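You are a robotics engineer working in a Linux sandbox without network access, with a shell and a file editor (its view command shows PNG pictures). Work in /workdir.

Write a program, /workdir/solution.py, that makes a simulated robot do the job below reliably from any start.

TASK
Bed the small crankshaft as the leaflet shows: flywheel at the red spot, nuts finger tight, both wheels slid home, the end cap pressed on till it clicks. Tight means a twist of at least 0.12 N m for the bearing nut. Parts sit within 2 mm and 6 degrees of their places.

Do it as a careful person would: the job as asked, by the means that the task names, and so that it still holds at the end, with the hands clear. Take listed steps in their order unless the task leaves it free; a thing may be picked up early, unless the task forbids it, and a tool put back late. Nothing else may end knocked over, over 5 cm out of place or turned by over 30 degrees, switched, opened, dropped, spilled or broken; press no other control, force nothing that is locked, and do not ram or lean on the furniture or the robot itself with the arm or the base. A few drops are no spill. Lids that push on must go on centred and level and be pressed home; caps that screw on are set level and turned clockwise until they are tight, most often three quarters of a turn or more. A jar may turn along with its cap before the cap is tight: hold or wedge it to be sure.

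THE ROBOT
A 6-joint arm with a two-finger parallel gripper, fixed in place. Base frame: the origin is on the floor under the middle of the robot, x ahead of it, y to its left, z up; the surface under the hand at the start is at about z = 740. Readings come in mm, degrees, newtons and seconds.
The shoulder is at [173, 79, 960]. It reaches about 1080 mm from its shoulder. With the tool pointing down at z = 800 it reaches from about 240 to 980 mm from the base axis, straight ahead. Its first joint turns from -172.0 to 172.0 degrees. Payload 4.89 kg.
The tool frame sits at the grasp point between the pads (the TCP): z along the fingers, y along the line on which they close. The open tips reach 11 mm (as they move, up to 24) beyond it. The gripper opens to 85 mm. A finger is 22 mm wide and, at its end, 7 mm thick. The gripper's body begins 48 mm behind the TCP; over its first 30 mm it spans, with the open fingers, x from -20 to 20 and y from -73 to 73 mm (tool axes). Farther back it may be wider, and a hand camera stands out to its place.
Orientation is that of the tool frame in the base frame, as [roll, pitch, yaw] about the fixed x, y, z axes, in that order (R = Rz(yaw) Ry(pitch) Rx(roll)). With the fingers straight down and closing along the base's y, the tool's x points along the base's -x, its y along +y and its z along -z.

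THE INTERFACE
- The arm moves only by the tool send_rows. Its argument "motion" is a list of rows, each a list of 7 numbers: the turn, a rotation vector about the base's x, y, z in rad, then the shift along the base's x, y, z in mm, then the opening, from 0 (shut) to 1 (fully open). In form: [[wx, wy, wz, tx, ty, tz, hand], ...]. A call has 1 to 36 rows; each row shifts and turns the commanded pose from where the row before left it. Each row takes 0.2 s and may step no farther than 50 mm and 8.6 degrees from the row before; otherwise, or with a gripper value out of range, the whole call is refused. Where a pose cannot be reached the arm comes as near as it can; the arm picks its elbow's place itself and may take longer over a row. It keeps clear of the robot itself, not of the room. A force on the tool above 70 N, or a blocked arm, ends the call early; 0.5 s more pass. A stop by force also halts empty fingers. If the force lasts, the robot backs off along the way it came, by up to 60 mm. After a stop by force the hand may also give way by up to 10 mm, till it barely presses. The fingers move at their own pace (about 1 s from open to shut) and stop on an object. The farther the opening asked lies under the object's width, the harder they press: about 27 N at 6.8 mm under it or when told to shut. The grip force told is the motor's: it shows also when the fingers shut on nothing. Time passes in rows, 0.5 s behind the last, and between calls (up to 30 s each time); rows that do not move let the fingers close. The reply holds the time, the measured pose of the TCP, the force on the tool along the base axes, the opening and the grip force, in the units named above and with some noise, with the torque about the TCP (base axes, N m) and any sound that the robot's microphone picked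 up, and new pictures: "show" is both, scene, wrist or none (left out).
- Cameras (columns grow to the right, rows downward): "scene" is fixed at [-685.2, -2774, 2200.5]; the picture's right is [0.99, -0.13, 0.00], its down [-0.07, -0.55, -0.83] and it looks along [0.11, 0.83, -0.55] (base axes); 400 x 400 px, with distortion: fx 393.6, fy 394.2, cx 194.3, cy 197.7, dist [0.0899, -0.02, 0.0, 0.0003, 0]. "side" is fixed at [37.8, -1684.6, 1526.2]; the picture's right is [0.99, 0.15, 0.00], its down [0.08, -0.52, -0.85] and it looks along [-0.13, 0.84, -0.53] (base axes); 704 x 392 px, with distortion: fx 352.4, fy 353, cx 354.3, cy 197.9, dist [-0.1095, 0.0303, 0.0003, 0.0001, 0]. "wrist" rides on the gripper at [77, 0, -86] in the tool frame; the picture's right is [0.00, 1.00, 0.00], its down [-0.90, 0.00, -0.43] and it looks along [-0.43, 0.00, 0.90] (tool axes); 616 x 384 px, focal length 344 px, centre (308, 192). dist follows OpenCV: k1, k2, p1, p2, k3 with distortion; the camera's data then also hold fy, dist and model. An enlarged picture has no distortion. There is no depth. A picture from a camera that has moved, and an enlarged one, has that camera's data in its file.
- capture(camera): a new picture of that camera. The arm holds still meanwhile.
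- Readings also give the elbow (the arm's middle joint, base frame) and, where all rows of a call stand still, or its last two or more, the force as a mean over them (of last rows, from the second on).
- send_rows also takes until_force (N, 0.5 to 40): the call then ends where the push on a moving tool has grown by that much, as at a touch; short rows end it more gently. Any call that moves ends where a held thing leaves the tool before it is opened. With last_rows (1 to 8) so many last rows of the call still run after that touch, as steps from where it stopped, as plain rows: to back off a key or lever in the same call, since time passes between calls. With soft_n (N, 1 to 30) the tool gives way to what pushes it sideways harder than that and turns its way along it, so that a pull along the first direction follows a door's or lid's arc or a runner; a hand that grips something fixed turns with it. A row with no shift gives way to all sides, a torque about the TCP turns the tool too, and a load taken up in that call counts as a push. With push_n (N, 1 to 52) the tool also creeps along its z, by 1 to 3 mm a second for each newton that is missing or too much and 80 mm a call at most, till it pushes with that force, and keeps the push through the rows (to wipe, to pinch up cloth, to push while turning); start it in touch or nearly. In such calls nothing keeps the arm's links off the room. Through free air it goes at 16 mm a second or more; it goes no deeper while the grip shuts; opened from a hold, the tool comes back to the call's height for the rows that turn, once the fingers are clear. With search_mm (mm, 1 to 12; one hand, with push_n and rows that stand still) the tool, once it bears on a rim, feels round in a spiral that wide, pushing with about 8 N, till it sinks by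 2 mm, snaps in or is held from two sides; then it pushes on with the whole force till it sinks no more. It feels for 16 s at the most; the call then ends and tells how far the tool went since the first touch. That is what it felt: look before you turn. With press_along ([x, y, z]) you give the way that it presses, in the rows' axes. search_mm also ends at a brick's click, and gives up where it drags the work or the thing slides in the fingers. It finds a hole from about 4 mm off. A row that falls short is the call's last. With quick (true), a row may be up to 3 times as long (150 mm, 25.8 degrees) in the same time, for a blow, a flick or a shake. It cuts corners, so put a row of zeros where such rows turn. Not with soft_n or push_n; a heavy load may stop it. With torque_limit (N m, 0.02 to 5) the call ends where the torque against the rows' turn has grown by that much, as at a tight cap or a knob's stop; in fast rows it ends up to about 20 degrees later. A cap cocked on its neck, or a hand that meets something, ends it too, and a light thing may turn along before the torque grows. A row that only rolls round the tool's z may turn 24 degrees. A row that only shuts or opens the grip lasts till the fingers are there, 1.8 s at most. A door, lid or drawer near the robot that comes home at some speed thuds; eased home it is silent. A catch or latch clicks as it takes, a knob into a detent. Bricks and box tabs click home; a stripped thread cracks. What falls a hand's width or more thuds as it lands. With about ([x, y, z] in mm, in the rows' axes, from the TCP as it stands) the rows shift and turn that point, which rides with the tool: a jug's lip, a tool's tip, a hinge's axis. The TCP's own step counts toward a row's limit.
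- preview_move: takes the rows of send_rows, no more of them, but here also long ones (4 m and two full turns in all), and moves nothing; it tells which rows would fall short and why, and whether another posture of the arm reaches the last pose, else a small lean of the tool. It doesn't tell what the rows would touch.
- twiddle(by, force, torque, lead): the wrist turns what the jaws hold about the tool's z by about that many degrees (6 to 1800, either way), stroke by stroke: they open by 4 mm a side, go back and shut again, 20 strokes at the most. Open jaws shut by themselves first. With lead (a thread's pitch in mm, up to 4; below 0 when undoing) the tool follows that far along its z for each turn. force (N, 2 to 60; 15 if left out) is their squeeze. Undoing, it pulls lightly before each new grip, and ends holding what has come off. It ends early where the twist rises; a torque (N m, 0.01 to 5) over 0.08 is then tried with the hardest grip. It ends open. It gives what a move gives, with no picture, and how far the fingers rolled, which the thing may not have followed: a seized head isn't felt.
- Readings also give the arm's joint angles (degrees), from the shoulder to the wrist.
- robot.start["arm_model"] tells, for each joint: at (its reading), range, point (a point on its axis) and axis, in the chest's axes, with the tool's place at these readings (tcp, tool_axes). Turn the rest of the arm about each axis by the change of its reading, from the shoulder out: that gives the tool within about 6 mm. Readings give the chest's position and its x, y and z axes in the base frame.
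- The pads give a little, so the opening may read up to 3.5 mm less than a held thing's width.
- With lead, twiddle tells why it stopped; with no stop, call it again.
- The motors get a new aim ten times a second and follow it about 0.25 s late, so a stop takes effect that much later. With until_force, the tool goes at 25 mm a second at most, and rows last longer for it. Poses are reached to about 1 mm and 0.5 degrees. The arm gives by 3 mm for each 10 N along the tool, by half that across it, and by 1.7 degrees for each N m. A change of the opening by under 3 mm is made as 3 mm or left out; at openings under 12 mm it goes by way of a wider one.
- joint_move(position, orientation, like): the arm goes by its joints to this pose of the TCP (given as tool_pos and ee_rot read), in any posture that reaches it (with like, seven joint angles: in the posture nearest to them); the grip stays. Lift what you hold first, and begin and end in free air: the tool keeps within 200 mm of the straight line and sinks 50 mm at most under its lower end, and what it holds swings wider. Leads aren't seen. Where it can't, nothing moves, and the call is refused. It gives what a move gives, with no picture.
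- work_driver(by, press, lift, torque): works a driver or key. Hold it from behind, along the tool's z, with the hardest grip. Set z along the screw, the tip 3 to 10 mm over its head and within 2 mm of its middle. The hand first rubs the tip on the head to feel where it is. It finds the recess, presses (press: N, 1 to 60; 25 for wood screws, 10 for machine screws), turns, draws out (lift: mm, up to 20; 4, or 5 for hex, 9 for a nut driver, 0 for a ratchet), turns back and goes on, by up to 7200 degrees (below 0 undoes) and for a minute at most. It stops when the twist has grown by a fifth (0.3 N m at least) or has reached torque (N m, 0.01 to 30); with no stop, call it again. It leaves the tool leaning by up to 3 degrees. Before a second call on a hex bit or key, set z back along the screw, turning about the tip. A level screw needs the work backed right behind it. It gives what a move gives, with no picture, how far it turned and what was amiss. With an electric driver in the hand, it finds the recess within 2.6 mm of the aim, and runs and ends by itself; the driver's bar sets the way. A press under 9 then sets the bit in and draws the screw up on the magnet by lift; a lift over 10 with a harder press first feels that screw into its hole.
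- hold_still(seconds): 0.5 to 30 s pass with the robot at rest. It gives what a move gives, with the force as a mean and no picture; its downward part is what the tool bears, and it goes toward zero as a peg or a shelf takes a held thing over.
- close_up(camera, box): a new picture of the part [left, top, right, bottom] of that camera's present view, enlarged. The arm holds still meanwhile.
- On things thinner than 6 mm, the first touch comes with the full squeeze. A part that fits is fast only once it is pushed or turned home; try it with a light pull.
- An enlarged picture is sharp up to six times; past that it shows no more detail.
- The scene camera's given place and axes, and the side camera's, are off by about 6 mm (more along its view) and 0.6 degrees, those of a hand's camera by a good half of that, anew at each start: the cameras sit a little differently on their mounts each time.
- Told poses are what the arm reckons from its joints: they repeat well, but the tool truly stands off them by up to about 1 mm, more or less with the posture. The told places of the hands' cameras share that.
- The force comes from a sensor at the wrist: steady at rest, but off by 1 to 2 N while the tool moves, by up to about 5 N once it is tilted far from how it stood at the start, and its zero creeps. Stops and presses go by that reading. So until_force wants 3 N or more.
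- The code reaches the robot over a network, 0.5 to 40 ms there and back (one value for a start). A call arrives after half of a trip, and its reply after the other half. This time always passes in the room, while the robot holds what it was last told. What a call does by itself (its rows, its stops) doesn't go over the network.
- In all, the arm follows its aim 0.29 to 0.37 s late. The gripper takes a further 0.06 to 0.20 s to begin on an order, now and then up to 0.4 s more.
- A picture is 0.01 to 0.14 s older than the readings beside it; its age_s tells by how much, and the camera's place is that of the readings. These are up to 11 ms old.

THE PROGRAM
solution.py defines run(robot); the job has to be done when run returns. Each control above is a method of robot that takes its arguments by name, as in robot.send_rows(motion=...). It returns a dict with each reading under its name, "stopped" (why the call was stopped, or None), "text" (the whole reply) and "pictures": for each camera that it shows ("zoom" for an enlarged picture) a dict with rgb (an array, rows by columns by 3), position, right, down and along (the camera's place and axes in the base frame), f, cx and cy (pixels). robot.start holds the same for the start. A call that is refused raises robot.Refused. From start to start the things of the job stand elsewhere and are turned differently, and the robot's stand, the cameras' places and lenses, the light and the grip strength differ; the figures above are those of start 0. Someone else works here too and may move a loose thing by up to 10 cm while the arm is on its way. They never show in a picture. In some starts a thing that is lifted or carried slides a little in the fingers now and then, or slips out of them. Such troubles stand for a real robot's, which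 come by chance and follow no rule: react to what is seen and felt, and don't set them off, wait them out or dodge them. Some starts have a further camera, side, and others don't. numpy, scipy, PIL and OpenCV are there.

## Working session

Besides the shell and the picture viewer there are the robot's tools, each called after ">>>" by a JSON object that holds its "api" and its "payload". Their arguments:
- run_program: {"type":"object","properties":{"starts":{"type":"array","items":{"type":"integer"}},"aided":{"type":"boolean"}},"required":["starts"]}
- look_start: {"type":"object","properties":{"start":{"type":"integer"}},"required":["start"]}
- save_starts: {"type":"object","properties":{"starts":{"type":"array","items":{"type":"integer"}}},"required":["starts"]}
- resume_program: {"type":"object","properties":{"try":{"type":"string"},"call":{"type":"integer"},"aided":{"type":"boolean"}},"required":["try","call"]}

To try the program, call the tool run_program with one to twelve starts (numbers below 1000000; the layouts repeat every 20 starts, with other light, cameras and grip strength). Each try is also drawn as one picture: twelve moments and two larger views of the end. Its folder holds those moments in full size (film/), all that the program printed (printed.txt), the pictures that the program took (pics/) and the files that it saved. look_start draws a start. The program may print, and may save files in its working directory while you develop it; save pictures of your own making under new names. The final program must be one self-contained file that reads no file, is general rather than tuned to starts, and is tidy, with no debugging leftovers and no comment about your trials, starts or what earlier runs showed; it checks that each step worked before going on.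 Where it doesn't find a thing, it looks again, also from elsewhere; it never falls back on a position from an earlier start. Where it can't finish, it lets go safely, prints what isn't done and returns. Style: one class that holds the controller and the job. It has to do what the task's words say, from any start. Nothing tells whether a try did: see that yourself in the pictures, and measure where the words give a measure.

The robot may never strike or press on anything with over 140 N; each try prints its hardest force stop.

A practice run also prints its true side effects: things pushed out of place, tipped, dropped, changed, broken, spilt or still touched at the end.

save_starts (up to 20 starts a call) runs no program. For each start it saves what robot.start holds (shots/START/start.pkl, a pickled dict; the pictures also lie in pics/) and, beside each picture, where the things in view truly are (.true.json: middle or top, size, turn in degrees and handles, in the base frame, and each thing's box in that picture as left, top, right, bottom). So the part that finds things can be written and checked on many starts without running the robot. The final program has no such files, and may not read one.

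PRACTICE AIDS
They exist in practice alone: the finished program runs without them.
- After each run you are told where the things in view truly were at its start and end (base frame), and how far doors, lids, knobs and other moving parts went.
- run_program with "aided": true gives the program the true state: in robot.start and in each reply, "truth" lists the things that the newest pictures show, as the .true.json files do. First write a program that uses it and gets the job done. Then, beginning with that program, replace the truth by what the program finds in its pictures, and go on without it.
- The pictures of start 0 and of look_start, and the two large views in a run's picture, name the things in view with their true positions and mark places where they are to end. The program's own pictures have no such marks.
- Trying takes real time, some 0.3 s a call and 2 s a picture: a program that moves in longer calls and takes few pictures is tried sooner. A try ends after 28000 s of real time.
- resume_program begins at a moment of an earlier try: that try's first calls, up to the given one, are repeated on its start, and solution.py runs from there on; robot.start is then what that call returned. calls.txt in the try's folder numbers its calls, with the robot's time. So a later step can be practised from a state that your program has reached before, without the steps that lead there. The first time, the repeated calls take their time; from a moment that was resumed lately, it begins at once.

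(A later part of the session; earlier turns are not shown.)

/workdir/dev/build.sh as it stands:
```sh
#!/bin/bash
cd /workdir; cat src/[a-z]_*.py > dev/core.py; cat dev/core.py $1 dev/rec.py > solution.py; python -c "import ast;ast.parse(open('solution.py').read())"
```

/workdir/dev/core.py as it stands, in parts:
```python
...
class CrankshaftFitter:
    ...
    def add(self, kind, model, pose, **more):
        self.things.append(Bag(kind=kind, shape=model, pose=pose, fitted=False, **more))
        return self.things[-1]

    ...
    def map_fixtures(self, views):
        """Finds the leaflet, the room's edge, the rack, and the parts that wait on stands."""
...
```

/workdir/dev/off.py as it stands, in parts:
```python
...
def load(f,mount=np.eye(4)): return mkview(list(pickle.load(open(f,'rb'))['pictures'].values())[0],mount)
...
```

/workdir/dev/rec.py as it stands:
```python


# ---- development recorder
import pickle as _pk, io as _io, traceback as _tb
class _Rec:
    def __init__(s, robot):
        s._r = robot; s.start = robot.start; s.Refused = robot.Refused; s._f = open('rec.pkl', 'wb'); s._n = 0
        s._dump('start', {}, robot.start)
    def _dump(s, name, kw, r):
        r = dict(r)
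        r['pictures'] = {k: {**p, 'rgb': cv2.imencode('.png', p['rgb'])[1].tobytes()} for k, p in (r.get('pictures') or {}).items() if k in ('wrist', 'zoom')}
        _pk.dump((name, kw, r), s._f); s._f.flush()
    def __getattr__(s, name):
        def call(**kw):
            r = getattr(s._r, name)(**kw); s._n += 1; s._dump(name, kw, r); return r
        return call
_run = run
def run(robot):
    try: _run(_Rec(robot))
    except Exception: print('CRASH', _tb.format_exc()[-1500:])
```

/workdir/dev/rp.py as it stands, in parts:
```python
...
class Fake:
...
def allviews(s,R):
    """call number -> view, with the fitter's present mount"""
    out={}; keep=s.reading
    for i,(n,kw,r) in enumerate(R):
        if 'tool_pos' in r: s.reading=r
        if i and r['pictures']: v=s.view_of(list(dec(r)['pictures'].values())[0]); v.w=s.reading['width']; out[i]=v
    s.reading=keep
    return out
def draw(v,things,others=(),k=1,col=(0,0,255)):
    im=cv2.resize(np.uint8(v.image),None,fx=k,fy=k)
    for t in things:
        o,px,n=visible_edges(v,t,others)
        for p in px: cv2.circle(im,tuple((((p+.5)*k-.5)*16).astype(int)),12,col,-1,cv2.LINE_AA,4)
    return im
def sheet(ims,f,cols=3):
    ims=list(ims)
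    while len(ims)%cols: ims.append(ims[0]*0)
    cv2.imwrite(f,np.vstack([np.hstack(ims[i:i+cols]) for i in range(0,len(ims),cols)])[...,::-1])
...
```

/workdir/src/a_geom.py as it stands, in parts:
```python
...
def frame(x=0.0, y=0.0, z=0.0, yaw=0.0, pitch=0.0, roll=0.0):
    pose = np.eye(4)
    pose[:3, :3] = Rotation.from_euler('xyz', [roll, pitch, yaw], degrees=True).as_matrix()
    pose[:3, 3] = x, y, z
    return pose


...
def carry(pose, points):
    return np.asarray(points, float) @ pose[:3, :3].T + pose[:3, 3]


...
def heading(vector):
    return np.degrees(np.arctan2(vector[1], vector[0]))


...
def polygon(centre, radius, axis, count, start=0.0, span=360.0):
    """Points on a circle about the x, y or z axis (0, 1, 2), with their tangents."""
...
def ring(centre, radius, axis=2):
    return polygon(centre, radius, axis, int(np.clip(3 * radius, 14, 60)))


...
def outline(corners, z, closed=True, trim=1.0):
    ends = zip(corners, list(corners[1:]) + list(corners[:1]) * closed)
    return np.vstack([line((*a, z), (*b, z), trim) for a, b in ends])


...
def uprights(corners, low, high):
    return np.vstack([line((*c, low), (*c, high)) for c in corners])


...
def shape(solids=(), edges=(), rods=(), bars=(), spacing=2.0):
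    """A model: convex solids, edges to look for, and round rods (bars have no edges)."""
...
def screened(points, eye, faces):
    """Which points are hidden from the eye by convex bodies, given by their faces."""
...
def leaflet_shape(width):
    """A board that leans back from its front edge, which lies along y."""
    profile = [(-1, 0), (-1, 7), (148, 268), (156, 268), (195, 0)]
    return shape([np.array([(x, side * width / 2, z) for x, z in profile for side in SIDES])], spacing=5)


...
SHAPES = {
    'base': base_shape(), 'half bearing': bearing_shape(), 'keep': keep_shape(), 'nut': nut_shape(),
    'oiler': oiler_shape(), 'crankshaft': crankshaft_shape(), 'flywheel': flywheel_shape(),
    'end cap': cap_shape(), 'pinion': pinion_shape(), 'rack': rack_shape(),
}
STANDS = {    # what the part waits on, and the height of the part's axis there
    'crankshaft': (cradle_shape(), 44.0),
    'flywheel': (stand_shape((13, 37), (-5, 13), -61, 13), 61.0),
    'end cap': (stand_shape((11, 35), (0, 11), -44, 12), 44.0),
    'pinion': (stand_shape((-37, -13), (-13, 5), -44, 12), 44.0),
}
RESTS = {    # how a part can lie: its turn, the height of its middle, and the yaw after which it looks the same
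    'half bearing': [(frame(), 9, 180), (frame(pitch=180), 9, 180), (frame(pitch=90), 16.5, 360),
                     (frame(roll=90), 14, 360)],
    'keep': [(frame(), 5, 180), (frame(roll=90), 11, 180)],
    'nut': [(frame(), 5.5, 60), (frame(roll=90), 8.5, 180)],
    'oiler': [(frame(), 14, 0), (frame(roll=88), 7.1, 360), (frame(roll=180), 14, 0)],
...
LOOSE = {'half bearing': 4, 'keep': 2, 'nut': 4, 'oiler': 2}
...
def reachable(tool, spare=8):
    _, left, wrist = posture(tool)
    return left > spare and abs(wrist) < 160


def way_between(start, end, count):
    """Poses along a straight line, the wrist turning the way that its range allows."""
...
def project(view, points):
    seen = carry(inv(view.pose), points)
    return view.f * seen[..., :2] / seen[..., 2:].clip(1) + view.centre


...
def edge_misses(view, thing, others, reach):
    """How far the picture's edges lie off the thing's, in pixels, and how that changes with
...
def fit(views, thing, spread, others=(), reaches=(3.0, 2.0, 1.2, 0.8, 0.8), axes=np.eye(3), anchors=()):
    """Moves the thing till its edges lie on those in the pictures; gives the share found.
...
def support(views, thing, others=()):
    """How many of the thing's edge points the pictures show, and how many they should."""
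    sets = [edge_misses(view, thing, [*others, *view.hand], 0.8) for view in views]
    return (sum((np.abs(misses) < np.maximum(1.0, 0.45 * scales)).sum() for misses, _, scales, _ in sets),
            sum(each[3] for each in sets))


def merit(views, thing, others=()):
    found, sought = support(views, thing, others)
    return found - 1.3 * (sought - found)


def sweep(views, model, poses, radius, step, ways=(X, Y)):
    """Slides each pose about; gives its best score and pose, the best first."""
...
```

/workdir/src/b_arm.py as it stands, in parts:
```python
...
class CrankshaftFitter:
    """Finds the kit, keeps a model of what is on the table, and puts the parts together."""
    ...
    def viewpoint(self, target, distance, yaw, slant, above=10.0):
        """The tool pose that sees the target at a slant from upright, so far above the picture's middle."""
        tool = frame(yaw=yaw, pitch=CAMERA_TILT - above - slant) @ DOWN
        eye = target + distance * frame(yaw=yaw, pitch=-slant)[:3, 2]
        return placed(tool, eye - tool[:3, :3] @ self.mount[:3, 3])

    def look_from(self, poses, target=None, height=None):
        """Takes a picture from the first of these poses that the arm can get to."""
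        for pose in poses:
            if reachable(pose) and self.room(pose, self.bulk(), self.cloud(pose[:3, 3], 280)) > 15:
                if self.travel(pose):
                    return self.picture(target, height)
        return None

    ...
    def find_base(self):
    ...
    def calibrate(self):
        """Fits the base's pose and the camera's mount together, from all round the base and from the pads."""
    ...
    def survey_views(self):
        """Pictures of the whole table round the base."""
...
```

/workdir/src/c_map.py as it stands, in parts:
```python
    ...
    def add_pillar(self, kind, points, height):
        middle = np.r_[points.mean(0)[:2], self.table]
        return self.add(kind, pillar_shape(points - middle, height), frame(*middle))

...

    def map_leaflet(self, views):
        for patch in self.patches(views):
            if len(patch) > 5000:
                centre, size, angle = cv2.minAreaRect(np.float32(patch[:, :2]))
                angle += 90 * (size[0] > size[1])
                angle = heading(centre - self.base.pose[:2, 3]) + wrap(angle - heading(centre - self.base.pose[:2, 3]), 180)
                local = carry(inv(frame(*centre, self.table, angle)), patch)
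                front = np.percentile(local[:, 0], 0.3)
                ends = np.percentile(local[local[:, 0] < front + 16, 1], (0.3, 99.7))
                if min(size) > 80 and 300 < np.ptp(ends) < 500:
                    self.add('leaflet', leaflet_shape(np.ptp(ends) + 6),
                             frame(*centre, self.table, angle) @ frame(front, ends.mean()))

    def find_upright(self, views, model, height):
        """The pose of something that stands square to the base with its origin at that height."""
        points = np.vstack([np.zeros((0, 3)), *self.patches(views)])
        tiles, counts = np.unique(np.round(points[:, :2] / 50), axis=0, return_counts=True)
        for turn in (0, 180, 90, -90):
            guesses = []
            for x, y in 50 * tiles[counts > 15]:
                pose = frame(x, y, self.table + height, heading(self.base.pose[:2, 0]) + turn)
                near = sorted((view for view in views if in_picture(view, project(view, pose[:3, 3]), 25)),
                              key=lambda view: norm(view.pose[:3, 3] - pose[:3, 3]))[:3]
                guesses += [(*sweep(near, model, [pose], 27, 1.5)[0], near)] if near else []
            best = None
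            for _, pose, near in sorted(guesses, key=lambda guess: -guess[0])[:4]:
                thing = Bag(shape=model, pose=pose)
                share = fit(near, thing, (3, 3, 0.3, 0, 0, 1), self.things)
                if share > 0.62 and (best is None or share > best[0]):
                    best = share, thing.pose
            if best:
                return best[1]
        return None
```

```bash
cd /workdir; cat dev/rp.py; cat dev/t14.py; cat dev/mont.py; ls runs; ls runs/016*/ | head -30
```

```text
import sys,pickle,time,glob,os
_src=''.join(open(f).read() for f in sorted(glob.glob('/workdir/src/[a-z]_*.py')))
open('/workdir/dev/core.py','w').write(_src)
from core import *
np.set_printoptions(precision=2,suppress=True,linewidth=170)
def recs(run):
    out=[]
    with open(glob.glob(f'/workdir/runs/*{run}/rec.pkl')[-1] if '/' not in run else run,'rb') as f:
        while True:
            try: out.append(pickle.load(f))
            except EOFError: return out
def dec(r):
    r=dict(r); r['pictures']={k:{**p,'rgb':cv2.imdecode(np.frombuffer(p['rgb'],np.uint8),1)} for k,p in r['pictures'].items()}; return r
class Fake:
    Refused=KeyError
    def __init__(s,run): s.R=recs(run); s.start=dec(s.R[0][2]); s.i=0
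    def __getattr__(s,name):
        def call(**kw):
            s.i+=1
            if s.i>=len(s.R): raise EOFError('end of record')
            assert s.R[s.i][0]==name,(s.i,name,s.R[s.i][0]); return dec(s.R[s.i][2])
        return call
def allviews(s,R):
    """call number -> view, with the fitter's present mount"""
    out={}; keep=s.reading
    for i,(n,kw,r) in enumerate(R):
        if 'tool_pos' in r: s.reading=r
        if i and r['pictures']: v=s.view_of(list(dec(r)['pictures'].values())[0]); v.w=s.reading['width']; out[i]=v
    s.reading=keep
    return out
def draw(v,things,others=(),k=1,col=(0,0,255)):
    im=cv2.resize(np.uint8(v.image),None,fx=k,fy=k)
    for t in things:
        o,px,n=visible_edges(v,t,others)
        for p in px: cv2.circle(im,tuple((((p+.5)*k-.5)*16).astype(int)),12,col,-1,cv2.LINE_AA,4)
    return im
def sheet(ims,f,cols=3):
    ims=list(ims)
    while len(ims)%cols: ims.append(ims[0]*0)
    cv2.imwrite(f,np.vstack([np.hstack(ims[i:i+cols]) for i in range(0,len(ims),cols)])[...,::-1])
def show(T): return np.r_[T[:3,3],Rotation.from_matrix(T[:3,:3]).as_euler('xyz',degrees=True)[::-1]]
RUNS=[os.path.basename(f) for f in sorted(glob.glob('/workdir/runs/01[456]_*'),key=lambda f:int(f.split('start')[1])%20)]
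from rp import *
S=pickle.load(open('/workdir/dev/cal.pkl','rb')); ims=[]
for run in RUNS[int(sys.argv[1])::2]:
    f=Fake(run); s=CrankshaftFitter(f); s.mount,B=S[run]; s.table=B[2,3]; s.base=s.add('base',SHAPES['base'],B)
    V=[v for v in allviews(s,f.R).values()][-9:]; t=time.time()
    s.map_fixtures(V); P=s.patches(V)
    print(run,round(time.time()-t),' '.join(f'{t.kind[:4]}{show(inv(B)@t.pose)[[0,1,3]].round().astype(int)}' for t in s.things[1:] if t.kind not in('stand','surroundings')),len(P),sorted(len(p) for p in P),flush=True)
import sys
from PIL import Image, ImageDraw
def mont(files,out,cols=3,scale=1.0):
    ims=[Image.open(f).convert('RGB') for f in files]
    w,h=int(ims[0].width*scale),int(ims[0].height*scale)
    rows=(len(ims)+cols-1)//cols
    W=Image.new('RGB',(w*cols,h*rows))
    for i,(f,im) in enumerate(zip(files,ims)):
        im=im.resize((w,h),Image.LANCZOS); ImageDraw.Draw(im).text((3,3),f.split('/')[-1],fill=(0,255,255))
        W.paste(im,(w*(i%cols),h*(i//cols)))
    W.save(out)
if __name__=='__main__':
    mont(sys.argv[4:],sys.argv[1],int(sys.argv[2]),float(sys.argv[3]))
002_start1
003_start1
004_start1
005_start1
006_start1
007_start1
008_start1
009_start1
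010_start1
011_start1
012_start1
013_start0
013_start10
013_start2
013_start3
013_start4
013_start5
013_start6
013_start7
013_start8
013_start9
014_start1
014_start8
015_start22
015_start23
015_start24
015_start25
015_start26
015_start30
015_start32
015_start34
015_start35
015_start38
015_start39
016_start20
016_start27
016_start29
016_start31
016_start33
016_start36
016_start37
runs/016_start20/:
calls.txt
film
film.png
pics
printed.txt
rec.pkl
solution.py

runs/016_start27/:
calls.txt
film
film.png
pics
printed.txt
rec.pkl
solution.py

runs/016_start29/:
calls.txt
film
film.png
pics
printed.txt
rec.pkl
solution.py

runs/016_start31/:
calls.txt
film
```

```bash
cd /workdir; cat > dev/t15.py <<'E'
from rp import *
S=pickle.load(open('/workdir/dev/cal.pkl','rb')); ims=[]
run=sys.argv[1]
f=Fake(run); s=CrankshaftFitter(f); s.mount,B=S[run]; s.table=B[2,3]; s.base=s.add('base',SHAPES['base'],B)
V=[v for v in allviews(s,f.R).values()][-9:]
sheet([np.uint8(v.image) for v in V],'/workdir/dev/a.png')
E
cd dev; python t15.py 014_start8; ls /workdir/runs/013_start7 /workdir/runs/005_start1
```

```text
/workdir/runs/005_start1:
base0.pkl
base0.png
base1.pkl
base1.png
base2.pkl
base2.png
base3.pkl
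base3.png
base4.pkl
base4.png
base5.pkl
base5.png
base6.pkl
base6.png
base7.pkl
base7.png
base8.pkl
base8.png
base9.pkl
base9.png
cal.pk
calls.txt
cap0.pkl
cap0.png
cap1.pkl
cap1.png
cap2.pkl
cap2.png
cap3.pkl
cap3.png
crank0.pkl
crank0.png
crank1.pkl
crank1.png
crank2.pkl
crank2.png
crank3.pkl
crank3.png
film
film.png
fly0.pkl
fly0.png
fly1.pkl
fly1.png
fly2.pkl
fly2.png
fly3.pkl
fly3.png
hbd0.pkl
hbd0.png
hbd1.pkl
hbd1.png
hbd2.pkl
hbd2.png
hbu0.pkl
hbu0.png
hbu1.pkl
hbu1.png
hbu2.pkl
hbu2.png
keep0.pkl
keep0.png
keep1.pkl
keep1.png
keep2.pkl
keep2.png
nut0.pkl
nut0.png
nut1.pkl
nut1.png
nut2.pkl
nut2.png
oil0.pkl
oil0.png
oil1.pkl
oil1.png
oil2.pkl
oil2.png
pics
pin0.pkl
pin0.png
pin1.pkl
pin1.png
pin2.pkl
pin2.png
pin3.pkl
pin3.png
printed.txt
solution.py

/workdir/runs/013_start7:
cal.pk
cal0.pkl
cal0.png
cal1.pkl
cal1.png
cal2.pkl
cal2.png
cal3.pkl
cal3.png
cal4.pkl
cal4.png
calls.txt
cl10.pkl
cl10.png
cl11.pkl
cl11.png
cl12.pkl
cl12.png
cl13.pkl
cl13.png
cl14.pkl
cl14.png
cl15.pkl
cl15.png
cl16.pkl
cl16.png
cl17.pkl
cl17.png
cl18.pkl
cl18.png
cl19.pkl
cl19.png
cl20.pkl
cl20.png
cl21.pkl
cl21.png
cl22.pkl
cl22.png
cl23.pkl
cl23.png
cl8.pkl
cl8.png
cl9.pkl
cl9.png
film
film.png
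ov0.pkl
ov0.png
ov1.pkl
ov1.png
ov2.pkl
ov2.png
pics
printed.txt
solution.py
sv0.pkl
sv0.png
sv1.pkl
sv1.png
sv2.pkl
sv2.png
sv3.pkl
sv3.png
sv4.pkl
sv4.png
sv5.pkl
sv5.png
sv6.pkl
sv6.png
sv7.pkl
sv7.png
truth.pkl
```

View /workdir/dev/a.png

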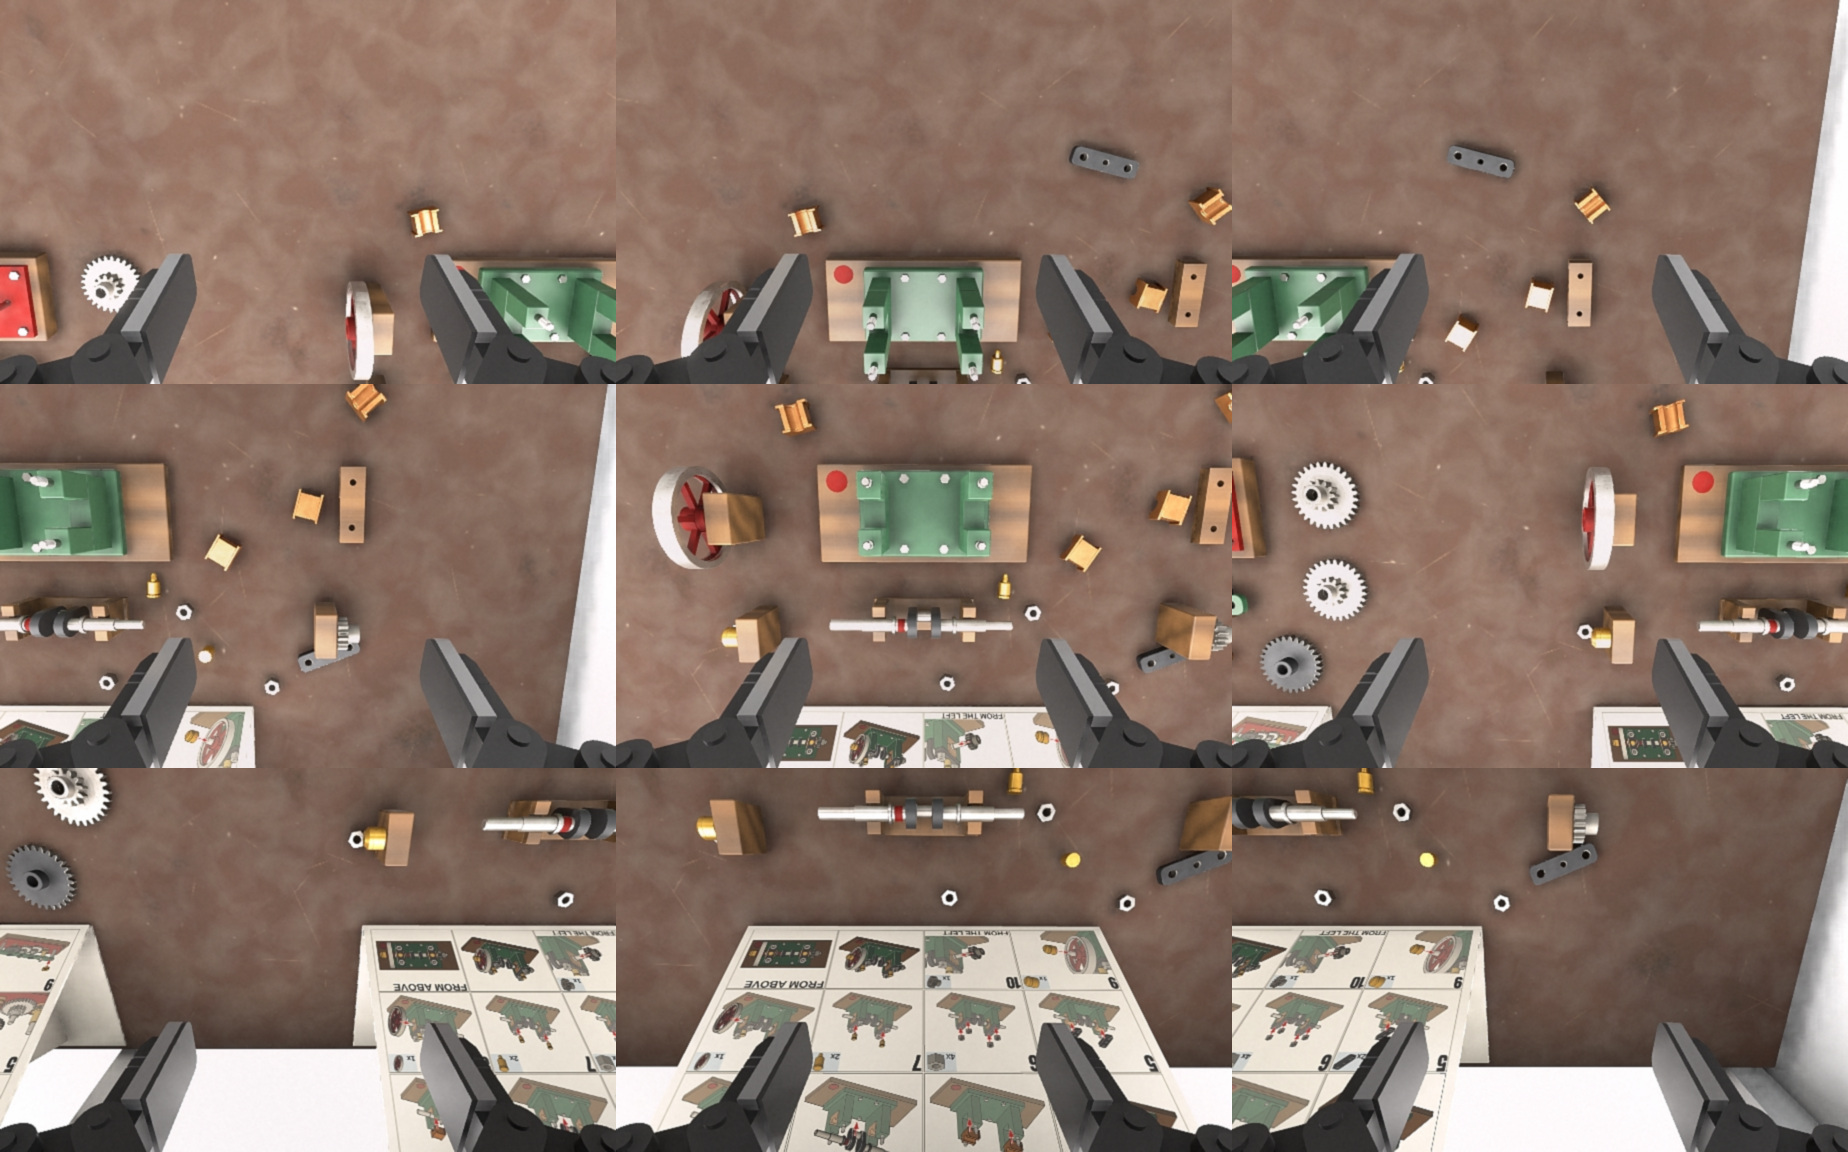

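```bash
cd /workdir; cat > src/d_parts.py <<'E'

    # ---- finding the loose parts

    def look_at(self, points, height):
        """A near picture of these points, from where the fewest of them are hidden."""
        target = points.mean(0)
        points = points[::len(points) // 60 + 1]
        near = [(inv(thing.pose), thing.shape.faces) for thing in self.things if thing is not self.held
                and 1 < norm(thing.pose[:3, 3] - target) < 150 + thing.shape.size]
        options = []
        for yaw, slant, distance in itertools.product(range(0, 360, 30), (20, 5, 35, 50), (200, 250, 320)):
            pose = self.viewpoint(target, distance, yaw + heading(self.base.pose[:2, 0]), slant)
            if reachable(pose):
                eye = carry(pose, self.mount[:3, 3])
                hidden = np.any([screened(carry(back, points), carry(back, eye), faces) for back, faces in near]
                                + [np.zeros(len(points), bool)], axis=0)
                options.append((8 * hidden.mean() + abs(slant - 20) / 30 + distance / 100
                                + way_between(self.aim, pose, None)[1] / 200, pose))
        return self.look_from([pose for _, pose in sorted(options, key=lambda option: option[0])], target, height)

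    def recognise(self, view, patch, level):
        """The part that best explains the picture at this patch, if any does."""
        radius = np.clip(norm(np.ptp(patch, axis=0)) / 3.5, 9, 30)
        missing = [kind for kind in RESTS if kind in LOOSE or not any(thing.kind == kind for thing in self.things)]
        best, best_merit = None, 12
        for kind in missing:
            for turn, height, period in RESTS[kind]:
                yaws = np.arange(0, period or 1, min(8, 130 / SHAPES[kind].size))
                poses = [frame(*patch.mean(0)[:2], level + height, yaw) @ turn for yaw in yaws]
                for _, pose in sweep([view], SHAPES[kind], poses, radius, 1)[:3]:
                    part = Bag(kind=kind, shape=SHAPES[kind], pose=pose)
                    share = fit([view], part, (3, 3, 0.5, 0, 0, 6), self.things, (1.5, 1.2, 0.8, 0.8))
                    worth = merit([view], part, self.things) if share > 0.55 else 0
                    if worth > best_merit:
                        best, best_merit = part, worth
        return best

    def map_parts(self, views):
        """Takes a near look at everything on the table that is not yet known."""
        patches = self.patches(views)
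        while patches:
            patches.sort(key=lambda patch: -norm(patch.mean(0) - self.aim[:3, 3]))
            patch = patches.pop()
            size = norm(np.ptp(patch, axis=0))
            view = self.look_at(patch, np.clip(size + 45, 75, 170)) if size < 260 else None
            if view is None:
                self.add_pillar('unknown', patch, 40)
            for _ in range(4 if view else 0):
                rest = [each for each in self.patches([view]) if len(each) > 22
                        and norm(each[:, None, :] - patch[::len(patch) // 40 + 1], axis=2).min() < 5]
                if not rest:
                    break
                part = self.recognise(view, max(rest, key=len), self.table)
                if part:
                    self.add(part.kind, part.shape, part.pose, views=[view])
                else:
                    self.add_pillar('unknown', max(rest, key=len), 30)
E
python - <<'E'
import re
p='/workdir/src/c_map.py'; s=open(p).read()
old=s[s.index("    def map_leaflet"):s.index("    def find_upright")]
new='''    def map_leaflet(self, views):
        """Finds the leaflet by the straight edge that it turns to the base."""
        for patch in self.patches(views):
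            if len(patch) > 5000 and min(cv2.minAreaRect(np.float32(patch[:, :2]))[1]) > 80:
                facing = heading(patch.mean(0) - self.base.pose[:3, 3])
                fronts = []
                for yaw in facing + np.arange(-45, 45, 0.5):
                    local = carry(frame(yaw=-yaw), patch)
                    front = np.percentile(local[:, 0], 0.3)
                    fronts.append(((local[:, 0] < front + 8).sum(), yaw, front, local[local[:, 0] < front + 16, 1]))
                _, yaw, front, along = max(fronts, key=lambda each: each[0])
                ends = np.percentile(along, (0.3, 99.7))
                if 300 < np.ptp(ends) < 500:
                    self.add('leaflet', leaflet_shape(np.ptp(ends) + 6),
                             frame(yaw=yaw) @ frame(front, ends.mean(), self.table))

'''
open(p,'w').write(s.replace(old,new))
E
cd dev; (python t14.py 0 > /tmp/o0 & python t14.py 1 > /tmp/o1; wait); cat /tmp/o0 /tmp/o1 | cut -c1-230
```

```text
016_start20 7 leaf[240   1   0] cran[120   0   0] flyw[   5 -224    0] end [ 135 -213    0] pini[130 325   1] rack[-11 330   0] 12 [66, 70, 80, 84, 85, 90, 284, 285, 303, 305, 449, 454]
015_start22 7 leaf[240   0   0] cran[120   0   0] flyw[   5 -224    0] end [ 135 -213    0] pini[131 325   1] rack[-11 330   0] 12 [55, 78, 80, 82, 87, 89, 287, 309, 315, 324, 464, 468]
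015_start24 7 leaf[249  11  -1] cran[120   1   0] flyw[   5 -224    0] end [ 135 -213   -1] pini[130 324   1] rack[ -9 330   0] 12 [54, 70, 76, 82, 83, 90, 285, 304, 314, 315, 453, 464]
015_start26 7 leaf[237 -93  -3] cran[120   0   0] flyw[   6 -225    0] end [ 136 -213    1] pini[129 324   1] rack[-10 329   0] 12 [68, 74, 77, 79, 92, 93, 275, 284, 299, 300, 444, 466]
014_start8 6 leaf[241  -1   0] cran[120   0   0] flyw[   5 -225    0] end [ 135 -213   -1] pini[130 324   1] rack[-10 329   0] 12 [48, 68, 75, 79, 83, 129, 280, 292, 296, 296, 423, 445]
015_start30 8 leaf[242   1   0] cran[121   0   0] flyw[   5 -225    0] end [ 136 -213    0] pini[130 324   1] rack[-10 330   0] 12 [65, 80, 80, 82, 85, 94, 277, 283, 284, 312, 455, 470]
015_start32 7 leaf[240  39   1] cran[120   0   0] flyw[   5 -225    0] end [ 135 -213    0] pini[130 324   1] rack[-12 330   0] 12 [54, 60, 78, 81, 83, 85, 294, 300, 301, 303, 449, 495]
015_start34 7 leaf[237 -21  -3] cran[121   0   0] flyw[   5 -225    0] end [ 136 -213    1] pini[130 325   1] rack[-10 330   0] 12 [62, 75, 76, 77, 78, 81, 275, 276, 299, 303, 436, 454]
016_start36 7 leaf[241 -25   2] cran[120   0   0] flyw[   6 -225    1] end [ 136 -212    1] pini[129 324   1] rack[-11 329   0] 12 [56, 68, 69, 81, 84, 86, 282, 290, 293, 293, 441, 471]
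015_start38 7 leaf[241   0   0] cran[120   0   0] flyw[   5 -225    0] end [ 135 -213    0] pini[130 324   1] rack[-11 330   0] 12 [67, 79, 80, 86, 94, 100, 293, 294, 298, 309, 469, 476]
014_start1 7 leaf[240  -1   0] cran[120   0   0] flyw[   5 -225    0] end [ 135 -213    0] pini[130 324   1] rack[-10 330   0] 12 [50, 73, 74, 82, 82, 84, 294, 296, 306, 329, 463, 470]
015_start23 7 leaf[236  55  -4] cran[120  -1   0] flyw[   5 -225    0] end [ 135 -213    0] pini[130 324   1] rack[-10 330   0] 12 [59, 62, 76, 77, 79, 80, 287, 290, 293, 300, 450, 451]
015_start25 7 leaf[238 -54   0] cran[120   0   0] flyw[   5 -225    0] end [ 135 -213    0] pini[130 324   1] rack[-11 330   0] 12 [82, 87, 91, 91, 92, 117, 293, 301, 303, 304, 479, 484]
016_start27 7 leaf[247 -91  -1] cran[120   0   0] flyw[   5 -225    0] end [ 136 -213    0] pini[130 324   1] rack[-10 330   0] 12 [65, 69, 86, 87, 91, 93, 270, 289, 310, 323, 459, 462]
016_start29 7 leaf[240   0   0] cran[120   0   0] flyw[   6 -225    0] end [ 136 -213    0] pini[130 324   1] rack[ -9 330   0] 12 [52, 69, 83, 83, 91, 92, 293, 299, 313, 329, 470, 473]
016_start31 6 leaf[239   0   0] cran[120   0   0] flyw[   5 -225    0] end [ 135 -213    0] pini[130 325   1] rack[-11 330   0] 12 [55, 62, 65, 83, 85, 96, 296, 296, 297, 298, 461, 466]
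016_start33 7 leaf[250  67   0] cran[120   0   0] flyw[   5 -224    0] end [ 135 -213   -1] pini[130 325   1] rack[ -8 330   0] 12 [70, 83, 84, 89, 95, 96, 301, 304, 312, 312, 457, 461]
015_start35 7 leaf[249 -62   0] cran[121   0   0] flyw[   6 -225    0] end [ 136 -213    1] pini[129 324   1] rack[-10 329   0] 12 [46, 69, 70, 73, 74, 85, 271, 282, 287, 294, 437, 472]
016_start37 7 leaf[233  -2   0] cran[120   0   0] flyw[   5 -225    0] end [ 135 -213    0] pini[130 324   1] rack[ -9 330   0] 12 [56, 81, 83, 90, 93, 94, 288, 292, 322, 326, 466, 482]
015_start39 6 leaf[238  -4  -2] cran[121   0   0] flyw[   5 -225    0] end [ 136 -213    0] pini[130 325   1] rack[-10 330   0] 12 [53, 77, 79, 80, 80, 89, 272, 278, 296, 301, 454, 475]
```

```bash
cd /workdir; cat > dev/x2.py <<'E'


def run(robot):
    s = CrankshaftFitter(robot)
    s.base = s.find_base(); s.things.append(s.base)
    ok = s.calibrate()
    V = s.survey_views(); s.map_fixtures(V); s.map_parts(V)
    B = inv(s.base.pose)
    out = []
    for t in s.things:
        if t.kind in RESTS and not hasattr(t, 'stand') or t.kind == 'unknown':
            T = B @ t.pose; f, n = support(t.views, t, s.things) if t.kind != 'unknown' else (0, 1)
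            out.append(f"{t.kind[:4]}({T[0,3]:.0f},{T[1,3]:.0f},u{T[2,2]:.0f},{f/n:.2f})")
    print(ok, ' '.join(sorted(out)))
    _pk.dump((s.mount, [(t.kind, t.pose, getattr(t, 'part', None), t.shape.solids) for t in s.things]), open('map.pk', 'wb'))
E
bash dev/build.sh dev/x2.py
```

```text
(no output)
```

>>> {"api": "run_program", "payload": {"starts": [43,44,45,46,48,50,52,54,55,58,59,47]}}

```text
start 43: the program ran to its end; ended at 95 s after 60 calls; force stops 0; side effects: none; picture: runs/017_start43/film.png
truly, at the start (base frame, mm): 
truly, at the end (base frame, mm): 
True half(-28,235,u1,0.96) half(-54,154,u-1,1.00) half(30,245,u-1,1.00) half(84,390,u1,0.96) keep(-229,218,u1,0.86) keep(135,188,u1,0.85) nut(183,-65,u1,0.82) nut(194,43,u1,0.75) nut(63,171,u1,0.78) nut(93,-134,u1,0.76) oile(-191,266,u1,0.90) oile(-68,93,u1,0.98)

start 44: the program ran to its end; ended at 98 s after 62 calls; force stops 0; side effects: none; picture: runs/017_start44/film.png
truly, at the start (base frame, mm): 
truly, at the end (base frame, mm): 
True half(134,136,u-1,0.96) half(201,319,u1,0.97) half(23,166,u-1,0.95) half(79,313,u1,0.92) keep(-171,197,u1,0.80) keep(160,415,u1,0.96) nut(100,-185,u1,0.83) nut(134,201,u1,0.86) nut(175,-140,u1,0.75) nut(177,64,u1,0.83) oile(-114,58,u1,0.94) oile(-41,172,u1,0.96)

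start 45: the program ran to its end; ended at 95 s after 64 calls; force stops 0; side effects: none; picture: runs/017_start45/film.png
truly, at the start (base frame, mm): 
truly, at the end (base frame, mm): 
True half(-107,128,u-1,0.95) half(-27,-156,u1,0.90) half(105,169,u1,0.98) half(43,278,u-1,1.00) keep(-114,23,u1,0.87) keep(156,221,u1,0.78) nut(156,159,u1,0.85) nut(170,8,u1,0.81) nut(192,117,u1,0.86) nut(92,-158,u1,0.85) oile(184,429,u1,1.00) oile(235,211,u1,0.96)

start 46: the program ran to its end; ended at 94 s after 62 calls; force stops 0; side effects: none; picture: runs/017_start46/film.png
truly, at the start (base frame, mm): 
truly, at the end (base frame, mm): 
True half(120,260,u1,0.90) half(48,265,u-1,1.00) half(68,198,u-1,0.87) half(84,136,u1,0.98) keep(-41,254,u1,0.77) keep(63,383,u1,0.78) nut(144,140,u1,0.79) nut(163,-88,u1,0.80) nut(191,106,u1,0.70) nut(99,-131,u1,0.83) oile(-7,415,u1,1.00) oile(273,377,u1,0.96)

start 48: the program ran to its end; ended at 102 s after 66 calls; force stops 0; side effects: none; picture: runs/017_start48/film.png
truly, at the start (base frame, mm): 
truly, at the end (base frame, mm): 
True half(-103,-140,u1,0.95) half(-123,341,u1,0.95) half(-8,280,u-1,0.98) half(44,182,u-1,0.95) keep(-174,211,u1,0.73) keep(170,306,u1,0.96) nut(117,132,u1,0.85) nut(140,-224,u1,0.83) nut(208,30,u1,0.74) nut(213,236,u1,0.88) oile(165,159,u1,0.90) oile(84,96,u0,0.79)

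start 50: the program ran to its end; ended at 97 s after 62 calls; force stops 0; side effects: none; picture: runs/017_start50/film.png
truly, at the start (base frame, mm): 
truly, at the end (base frame, mm): 
True half(-24,221,u1,0.97) half(-82,270,u-1,0.94) half(181,96,u1,0.85) half(87,211,u-1,0.95) keep(211,267,u1,0.76) keep(57,382,u1,0.91) nut(149,154,u1,0.75) nut(181,-242,u1,0.82) nut(211,11,u1,0.75) nut(61,-154,u1,0.80) oile(196,145,u1,0.92) oile(262,389,u1,0.84)

start 52: the program ran to its end; ended at 103 s after 66 calls; force stops 0; side effects: none; picture: runs/017_start52/film.png
truly, at the start (base frame, mm): 
truly, at the end (base frame, mm): 
True half(-102,134,u1,0.92) half(-103,-66,u1,0.90) half(-98,256,u-1,0.94) half(66,172,u-1,0.94) keep(296,358,u1,0.86) keep(78,398,u1,0.94) nut(100,-140,u1,0.79) nut(162,-243,u1,0.90) nut(177,141,u1,0.82) nut(177,48,u1,0.90) oile(-129,63,u1,0.98) oile(-89,32,u1,0.96)

start 54: the program ran to its end; ended at 98 s after 62 calls; force stops 0; side effects: none; picture: runs/017_start54/film.png
truly, at the start (base frame, mm): 
truly, at the end (base frame, mm): 
True half(-91,357,u1,0.93) half(119,161,u-1,1.00) half(148,233,u1,0.90) half(2,279,u-1,1.00) keep(-188,180,u1,0.80) keep(123,355,u1,0.76) nut(106,-131,u1,0.79) nut(173,-85,u1,0.78) nut(178,-40,u1,0.70) nut(72,95,u1,0.81) oile(-153,-20,u1,0.96) oile(63,-1,u1,1.00)

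start 55: the program ran to its end; ended at 95 s after 62 calls; force stops 0; side effects: none; picture: runs/017_start55/film.png
truly, at the start (base frame, mm): 
truly, at the end (base frame, mm): 
True half(-168,428,u1,0.93) half(-39,224,u-1,0.98) half(-5,176,u-1,1.00) half(108,200,u1,0.95) keep(206,336,u1,0.84) keep(90,278,u1,0.81) nut(187,-167,u1,0.84) nut(192,-18,u1,0.76) nut(82,134,u1,0.82) oile(-188,83,u1,0.98) oile(-229,320,u1,0.98) unkn(194,84,u1,0.00)

start 58: the program ran to its end; ended at 96 s after 62 calls; force stops 0; side effects: none; picture: runs/017_start58/film.png
truly, at the start (base frame, mm): 
truly, at the end (base frame, mm): 
True half(-2,184,u-1,0.99) half(124,256,u1,0.94) half(125,183,u-1,0.93) half(70,360,u1,0.93) keep(-87,158,u1,0.79) keep(169,419,u1,0.95) nut(154,-136,u1,0.68) nut(164,-55,u1,0.78) nut(187,20,u1,0.65) nut(214,166,u1,0.68) oile(162,68,u1,0.94) oile(57,213,u1,0.96)

start 59: the program ran to its end; ended at 100 s after 62 calls; force stops 0; side effects: none; picture: runs/017_start59/film.png
truly, at the start (base frame, mm): 
truly, at the end (base frame, mm): 
True half(-214,309,u1,0.95) half(-253,60,u1,0.96) half(-73,193,u-1,0.96) half(-81,128,u-1,0.96) keep(124,223,u1,0.88) keep(216,375,u1,0.75) nut(169,-117,u1,0.76) nut(176,141,u1,0.75) nut(200,82,u1,0.67) oile(197,178,u1,0.92) oile(76,130,u1,0.96) unkn(193,18,u1,0.00)

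start 47: the program ran to its end; ended at 95 s after 60 calls; force stops 0; side effects: none; picture: runs/017_start47/film.png
truly, at the start (base frame, mm): small crankshaft middle [780.0, -193.0, 774.0], turned -180.0 degrees; half bearing middle [967.0, 104.0, 749.0], turned -147.0 degrees; half bearing middle [619.0, -25.0, 749.0], turned -60.0 degrees; bearing keep middle [778.0, 62.0, 745.0], turned 46.0 degrees; half bearing middle [400.0, 30.0, 749.0], turned 122.0 degrees; half bearing middle [635.0, 73.0, 749.0], turned -123.0 degrees; bearing keep middle [713.0, 213.0, 745.0], turned -87.0 degrees; wick oiler middle [661.0, 21.0, 754.0], turned 74.0 degrees; flywheel middle [665.0, -414.0, 801.0], turned 90.0 degrees; road pinion middle [790.0, 135.0, 784.0], turned -90.0 degrees; bearing nut middle [834.0, -186.0, 745.0], turned -53.0 degrees; bearing nut middle [782.0, -411.0, 745.0], turned -85.0 degrees; end cap middle [795.0, -402.0, 784.0], turned 90.0 degrees
truly, at the end (base frame, mm): small crankshaft middle [780.0, -193.0, 774.0], turned -180.0 degrees; half bearing middle [967.0, 104.0, 749.0], turned -147.0 degrees; half bearing middle [619.0, -25.0, 749.0], turned -60.0 degrees; bearing keep middle [778.0, 62.0, 745.0], turned 46.0 degrees; half bearing middle [400.0, 30.0, 749.0], turned 122.0 degrees; half bearing middle [635.0, 73.0, 749.0], turned -123.0 degrees; bearing keep middle [713.0, 213.0, 745.0], turned -87.0 degrees; flywheel middle [665.0, -414.0, 801.0], turned 90.0 degrees; bearing nut middle [824.0, -236.0, 745.0], turned -100.0 degrees; bearing nut middle [782.0, -411.0, 745.0], turned -85.0 degrees; end cap middle [795.0, -402.0, 784.0], turned 90.0 degrees; leaflet middle [1006.0, -282.0, 873.0], turned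 -91.0 degrees; double gear middle [750.0, -715.0, 755.0], turned -90.0 degrees; double gear middle [640.0, -715.0, 755.0], turned -90.0 degrees; final drive gear middle [845.0, -780.0, 750.0], turned -90.0 degrees
True half(-25,262,u-1,0.94) half(-261,219,u1,0.89) half(-41,165,u-1,0.95) half(306,295,u1,0.94) keep(117,252,u1,0.71) keep(51,403,u1,0.88) nut(122,-221,u1,0.93) nut(154,182,u1,0.86) nut(164,-46,u1,0.79) nut(173,5,u1,0.85) oile(1,211,u1,0.90) oile(293,366,u1,0.96)
```

```bash
cd /workdir; cat >> dev/rp.py <<'E'
def loadmap(run):
    f=Fake(run); s=CrankshaftFitter(f); s.mount,T=pickle.load(open(f'/workdir/runs/{run}/map.pk','rb'))
    for kind,pose,part,solids in T:
        t=s.add(kind,STANDS[part][0] if kind=='stand' else SHAPES[kind] if kind in SHAPES else shape(solids,spacing=3 if kind=='unknown' else 5 if kind=='leaflet' else 12),pose)
        if kind in STANDS: t.stand=s.things[-2]
    s.base=s.things[0]; s.table=s.base.pose[2,3]; s.f=f
    return s
def nearest_view(V,t):
    return min(V,key=lambda v:norm(project(v,t.pose[:3,3])-np.array(v.image.shape[1::-1])/2))
def crop(im,v,t,k=1,r=110):
    c=((project(v,t.pose[:3,3])+.5)*k).astype(int); p=cv2.copyMakeBorder(im,r,r,r,r,cv2.BORDER_CONSTANT); return p[c[1]:c[1]+2*r,c[0]:c[0]+2*r]
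E
cat > dev/t16.py <<'E'
from rp import *
ims=[]
for run in ('017_start55','017_start59','017_start58'):
    s=loadmap(run); V=list(allviews(s,s.f.R).values())[-12:]
    for t in s.things:
        if t.kind in('nut','unknown'):
            v=nearest_view(V,t)
            if t.kind=='unknown':
                poses=[frame(*t.pose[:2,3],s.table+5.5,y) for y in range(0,60,8)]
                for sc,p in sweep([v],SHAPES['nut'],poses,9,1)[:3]:
                    t=Bag(kind='nut',shape=SHAPES['nut'],pose=p); print(sc,fit([v],t,(3,3,.5,0,0,6),(),(1.5,1.2,.8,.8)),support([v],t))
            ims+=[crop(np.uint8(cv2.resize(v.image,None,fx=1.5,fy=1.5)),v,t,1.5),crop(draw(v,[t],k=1.5),v,t,1.5)]
sheet(ims,'/workdir/dev/a.png',8)
E
cd dev; python t16.py
```

```text
0.4578437805175781 0.5753424657534246 (np.int64(41), 73)
0.4545328071318477 0.5833333333333334 (np.int64(41), 72)
0.40863539532917303 0.547945205479452 (np.int64(40), 73)
0.4580394790833255 0.6056338028169014 (np.int64(42), 71)
0.4551053794033556 0.6197183098591549 (np.int64(43), 71)
0.4176682728092845 0.5342465753424658 (np.int64(39), 73)
```

View /workdir/dev/a.png

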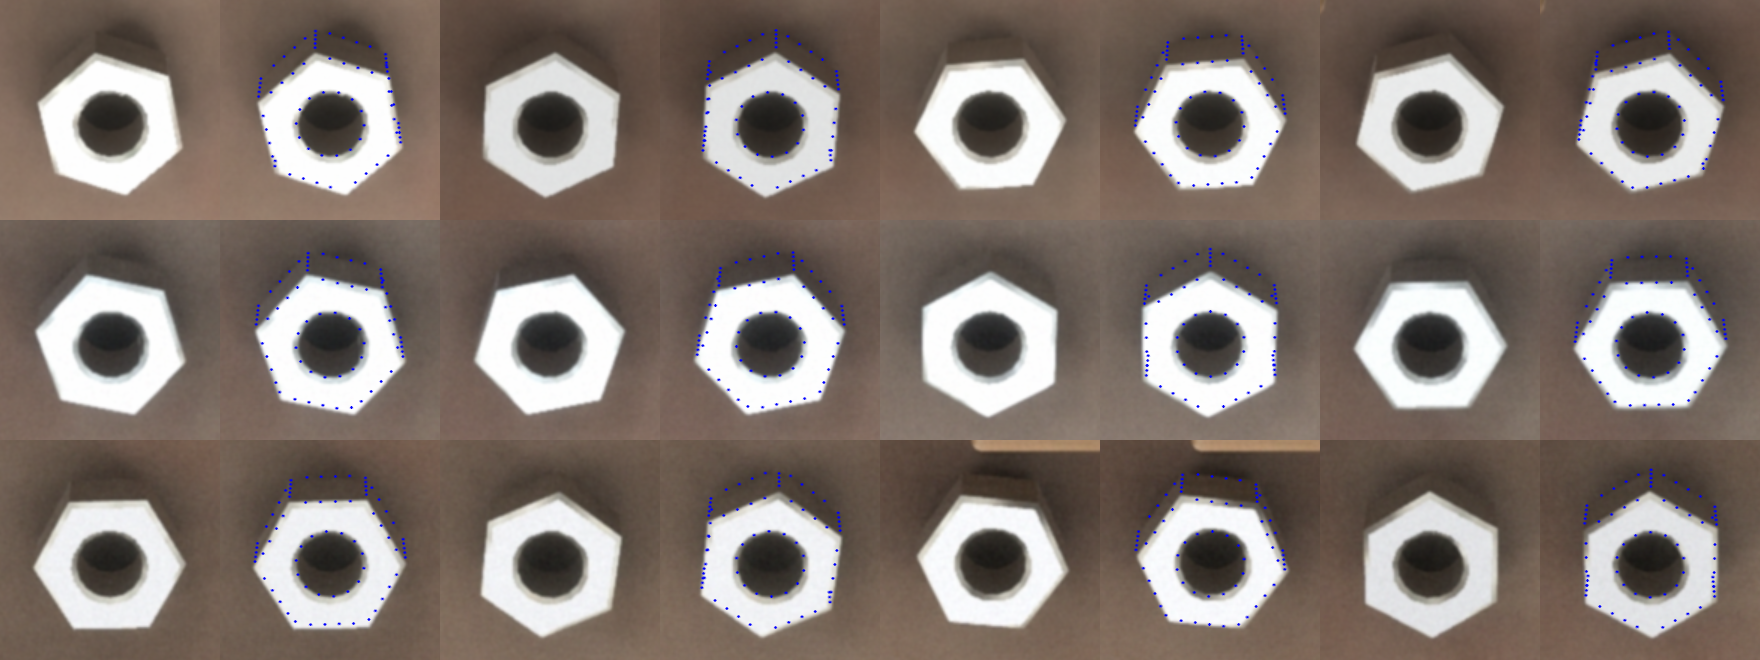

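```bash
cd /workdir; cat > dev/t17.py <<'E'
from rp import *
D=[]
for run in ('017_start55','017_start59','017_start58','017_start47','017_start50'):
    s=loadmap(run); V=list(allviews(s,s.f.R).values())[-12:]
    D+=[(nearest_view(V,t),t.pose) for t in s.things if t.kind=='nut']
for k,zz,r in itertools.product((0.975,0.955,0.94),(5.5,),(4.4,4.6,4.2)):
    corners = polygon((0, 0, 0), 9.8, 2, 6)[:, :2]
    edges = [uprights(corners, -2, 2)]
    for z in (-zz, zz): edges += [outline(corners * k, z), ring((0, 0, z), r)]
    sh=shape([np.array([(*c, z) for c in corners for z in (-5.5, 5.5)])], edges)
    out=[]
    for v,p in D:
        t=Bag(shape=sh,pose=p.copy()); a=fit([v],t,(3,3,.3,0,0,6),(),(1.5,1.2,.8,.8)); m=edge_misses(v,t,(),0.8); out.append((a,m[3],np.abs(m[0]/m[2]).mean()))
    out=np.array(out); print(k,r,out.min(0),out.mean(0))
E
cd dev; python t17.py
```

```text
0.975 4.4 [ 0.66 57.    0.18] [ 0.81 58.11  0.22]
0.975 4.6 [ 0.6  57.    0.18] [ 0.79 58.11  0.23]
0.975 4.2 [ 0.64 57.    0.18] [ 0.79 58.11  0.22]
0.955 4.4 [ 0.54 56.    0.22] [ 0.7  57.83  0.27]
0.955 4.6 [ 0.57 56.    0.19] [ 0.69 57.78  0.26]
0.955 4.2 [ 0.54 56.    0.24] [ 0.68 57.78  0.28]
0.94 4.4 [ 0.52 54.    0.23] [ 0.64 54.67  0.28]
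0.94 4.6 [ 0.46 50.    0.23] [ 0.65 54.44  0.27]
0.94 4.2 [ 0.43 50.    0.2 ] [ 0.59 54.22  0.29]
```

```bash
cd /workdir; python - <<'E'
p='/workdir/dev/t17.py'; s=open(p).read()
s=s.replace("(0.975,0.955,0.94),(5.5,),(4.4,4.6,4.2)","(0.975,0.99,1.0),(5.4,),(4.4,4.25)").replace("for z in (-zz, zz)","for z in (zz,)")
open(p,'w').write(s)
E
cd dev; python t17.py
```

```text
0.975 4.4 [ 0.61 46.    0.16] [ 0.81 46.44  0.21]
0.975 4.25 [ 0.7  46.    0.19] [ 0.84 46.44  0.23]
0.99 4.4 [ 0.83 46.    0.11] [ 0.92 46.44  0.15]
0.99 4.25 [ 0.83 46.    0.13] [ 0.9  46.44  0.17]
1.0 4.4 [ 0.85 46.    0.1 ] [ 0.92 46.44  0.13]
1.0 4.25 [ 0.83 46.    0.09] [ 0.9  46.44  0.12]
```

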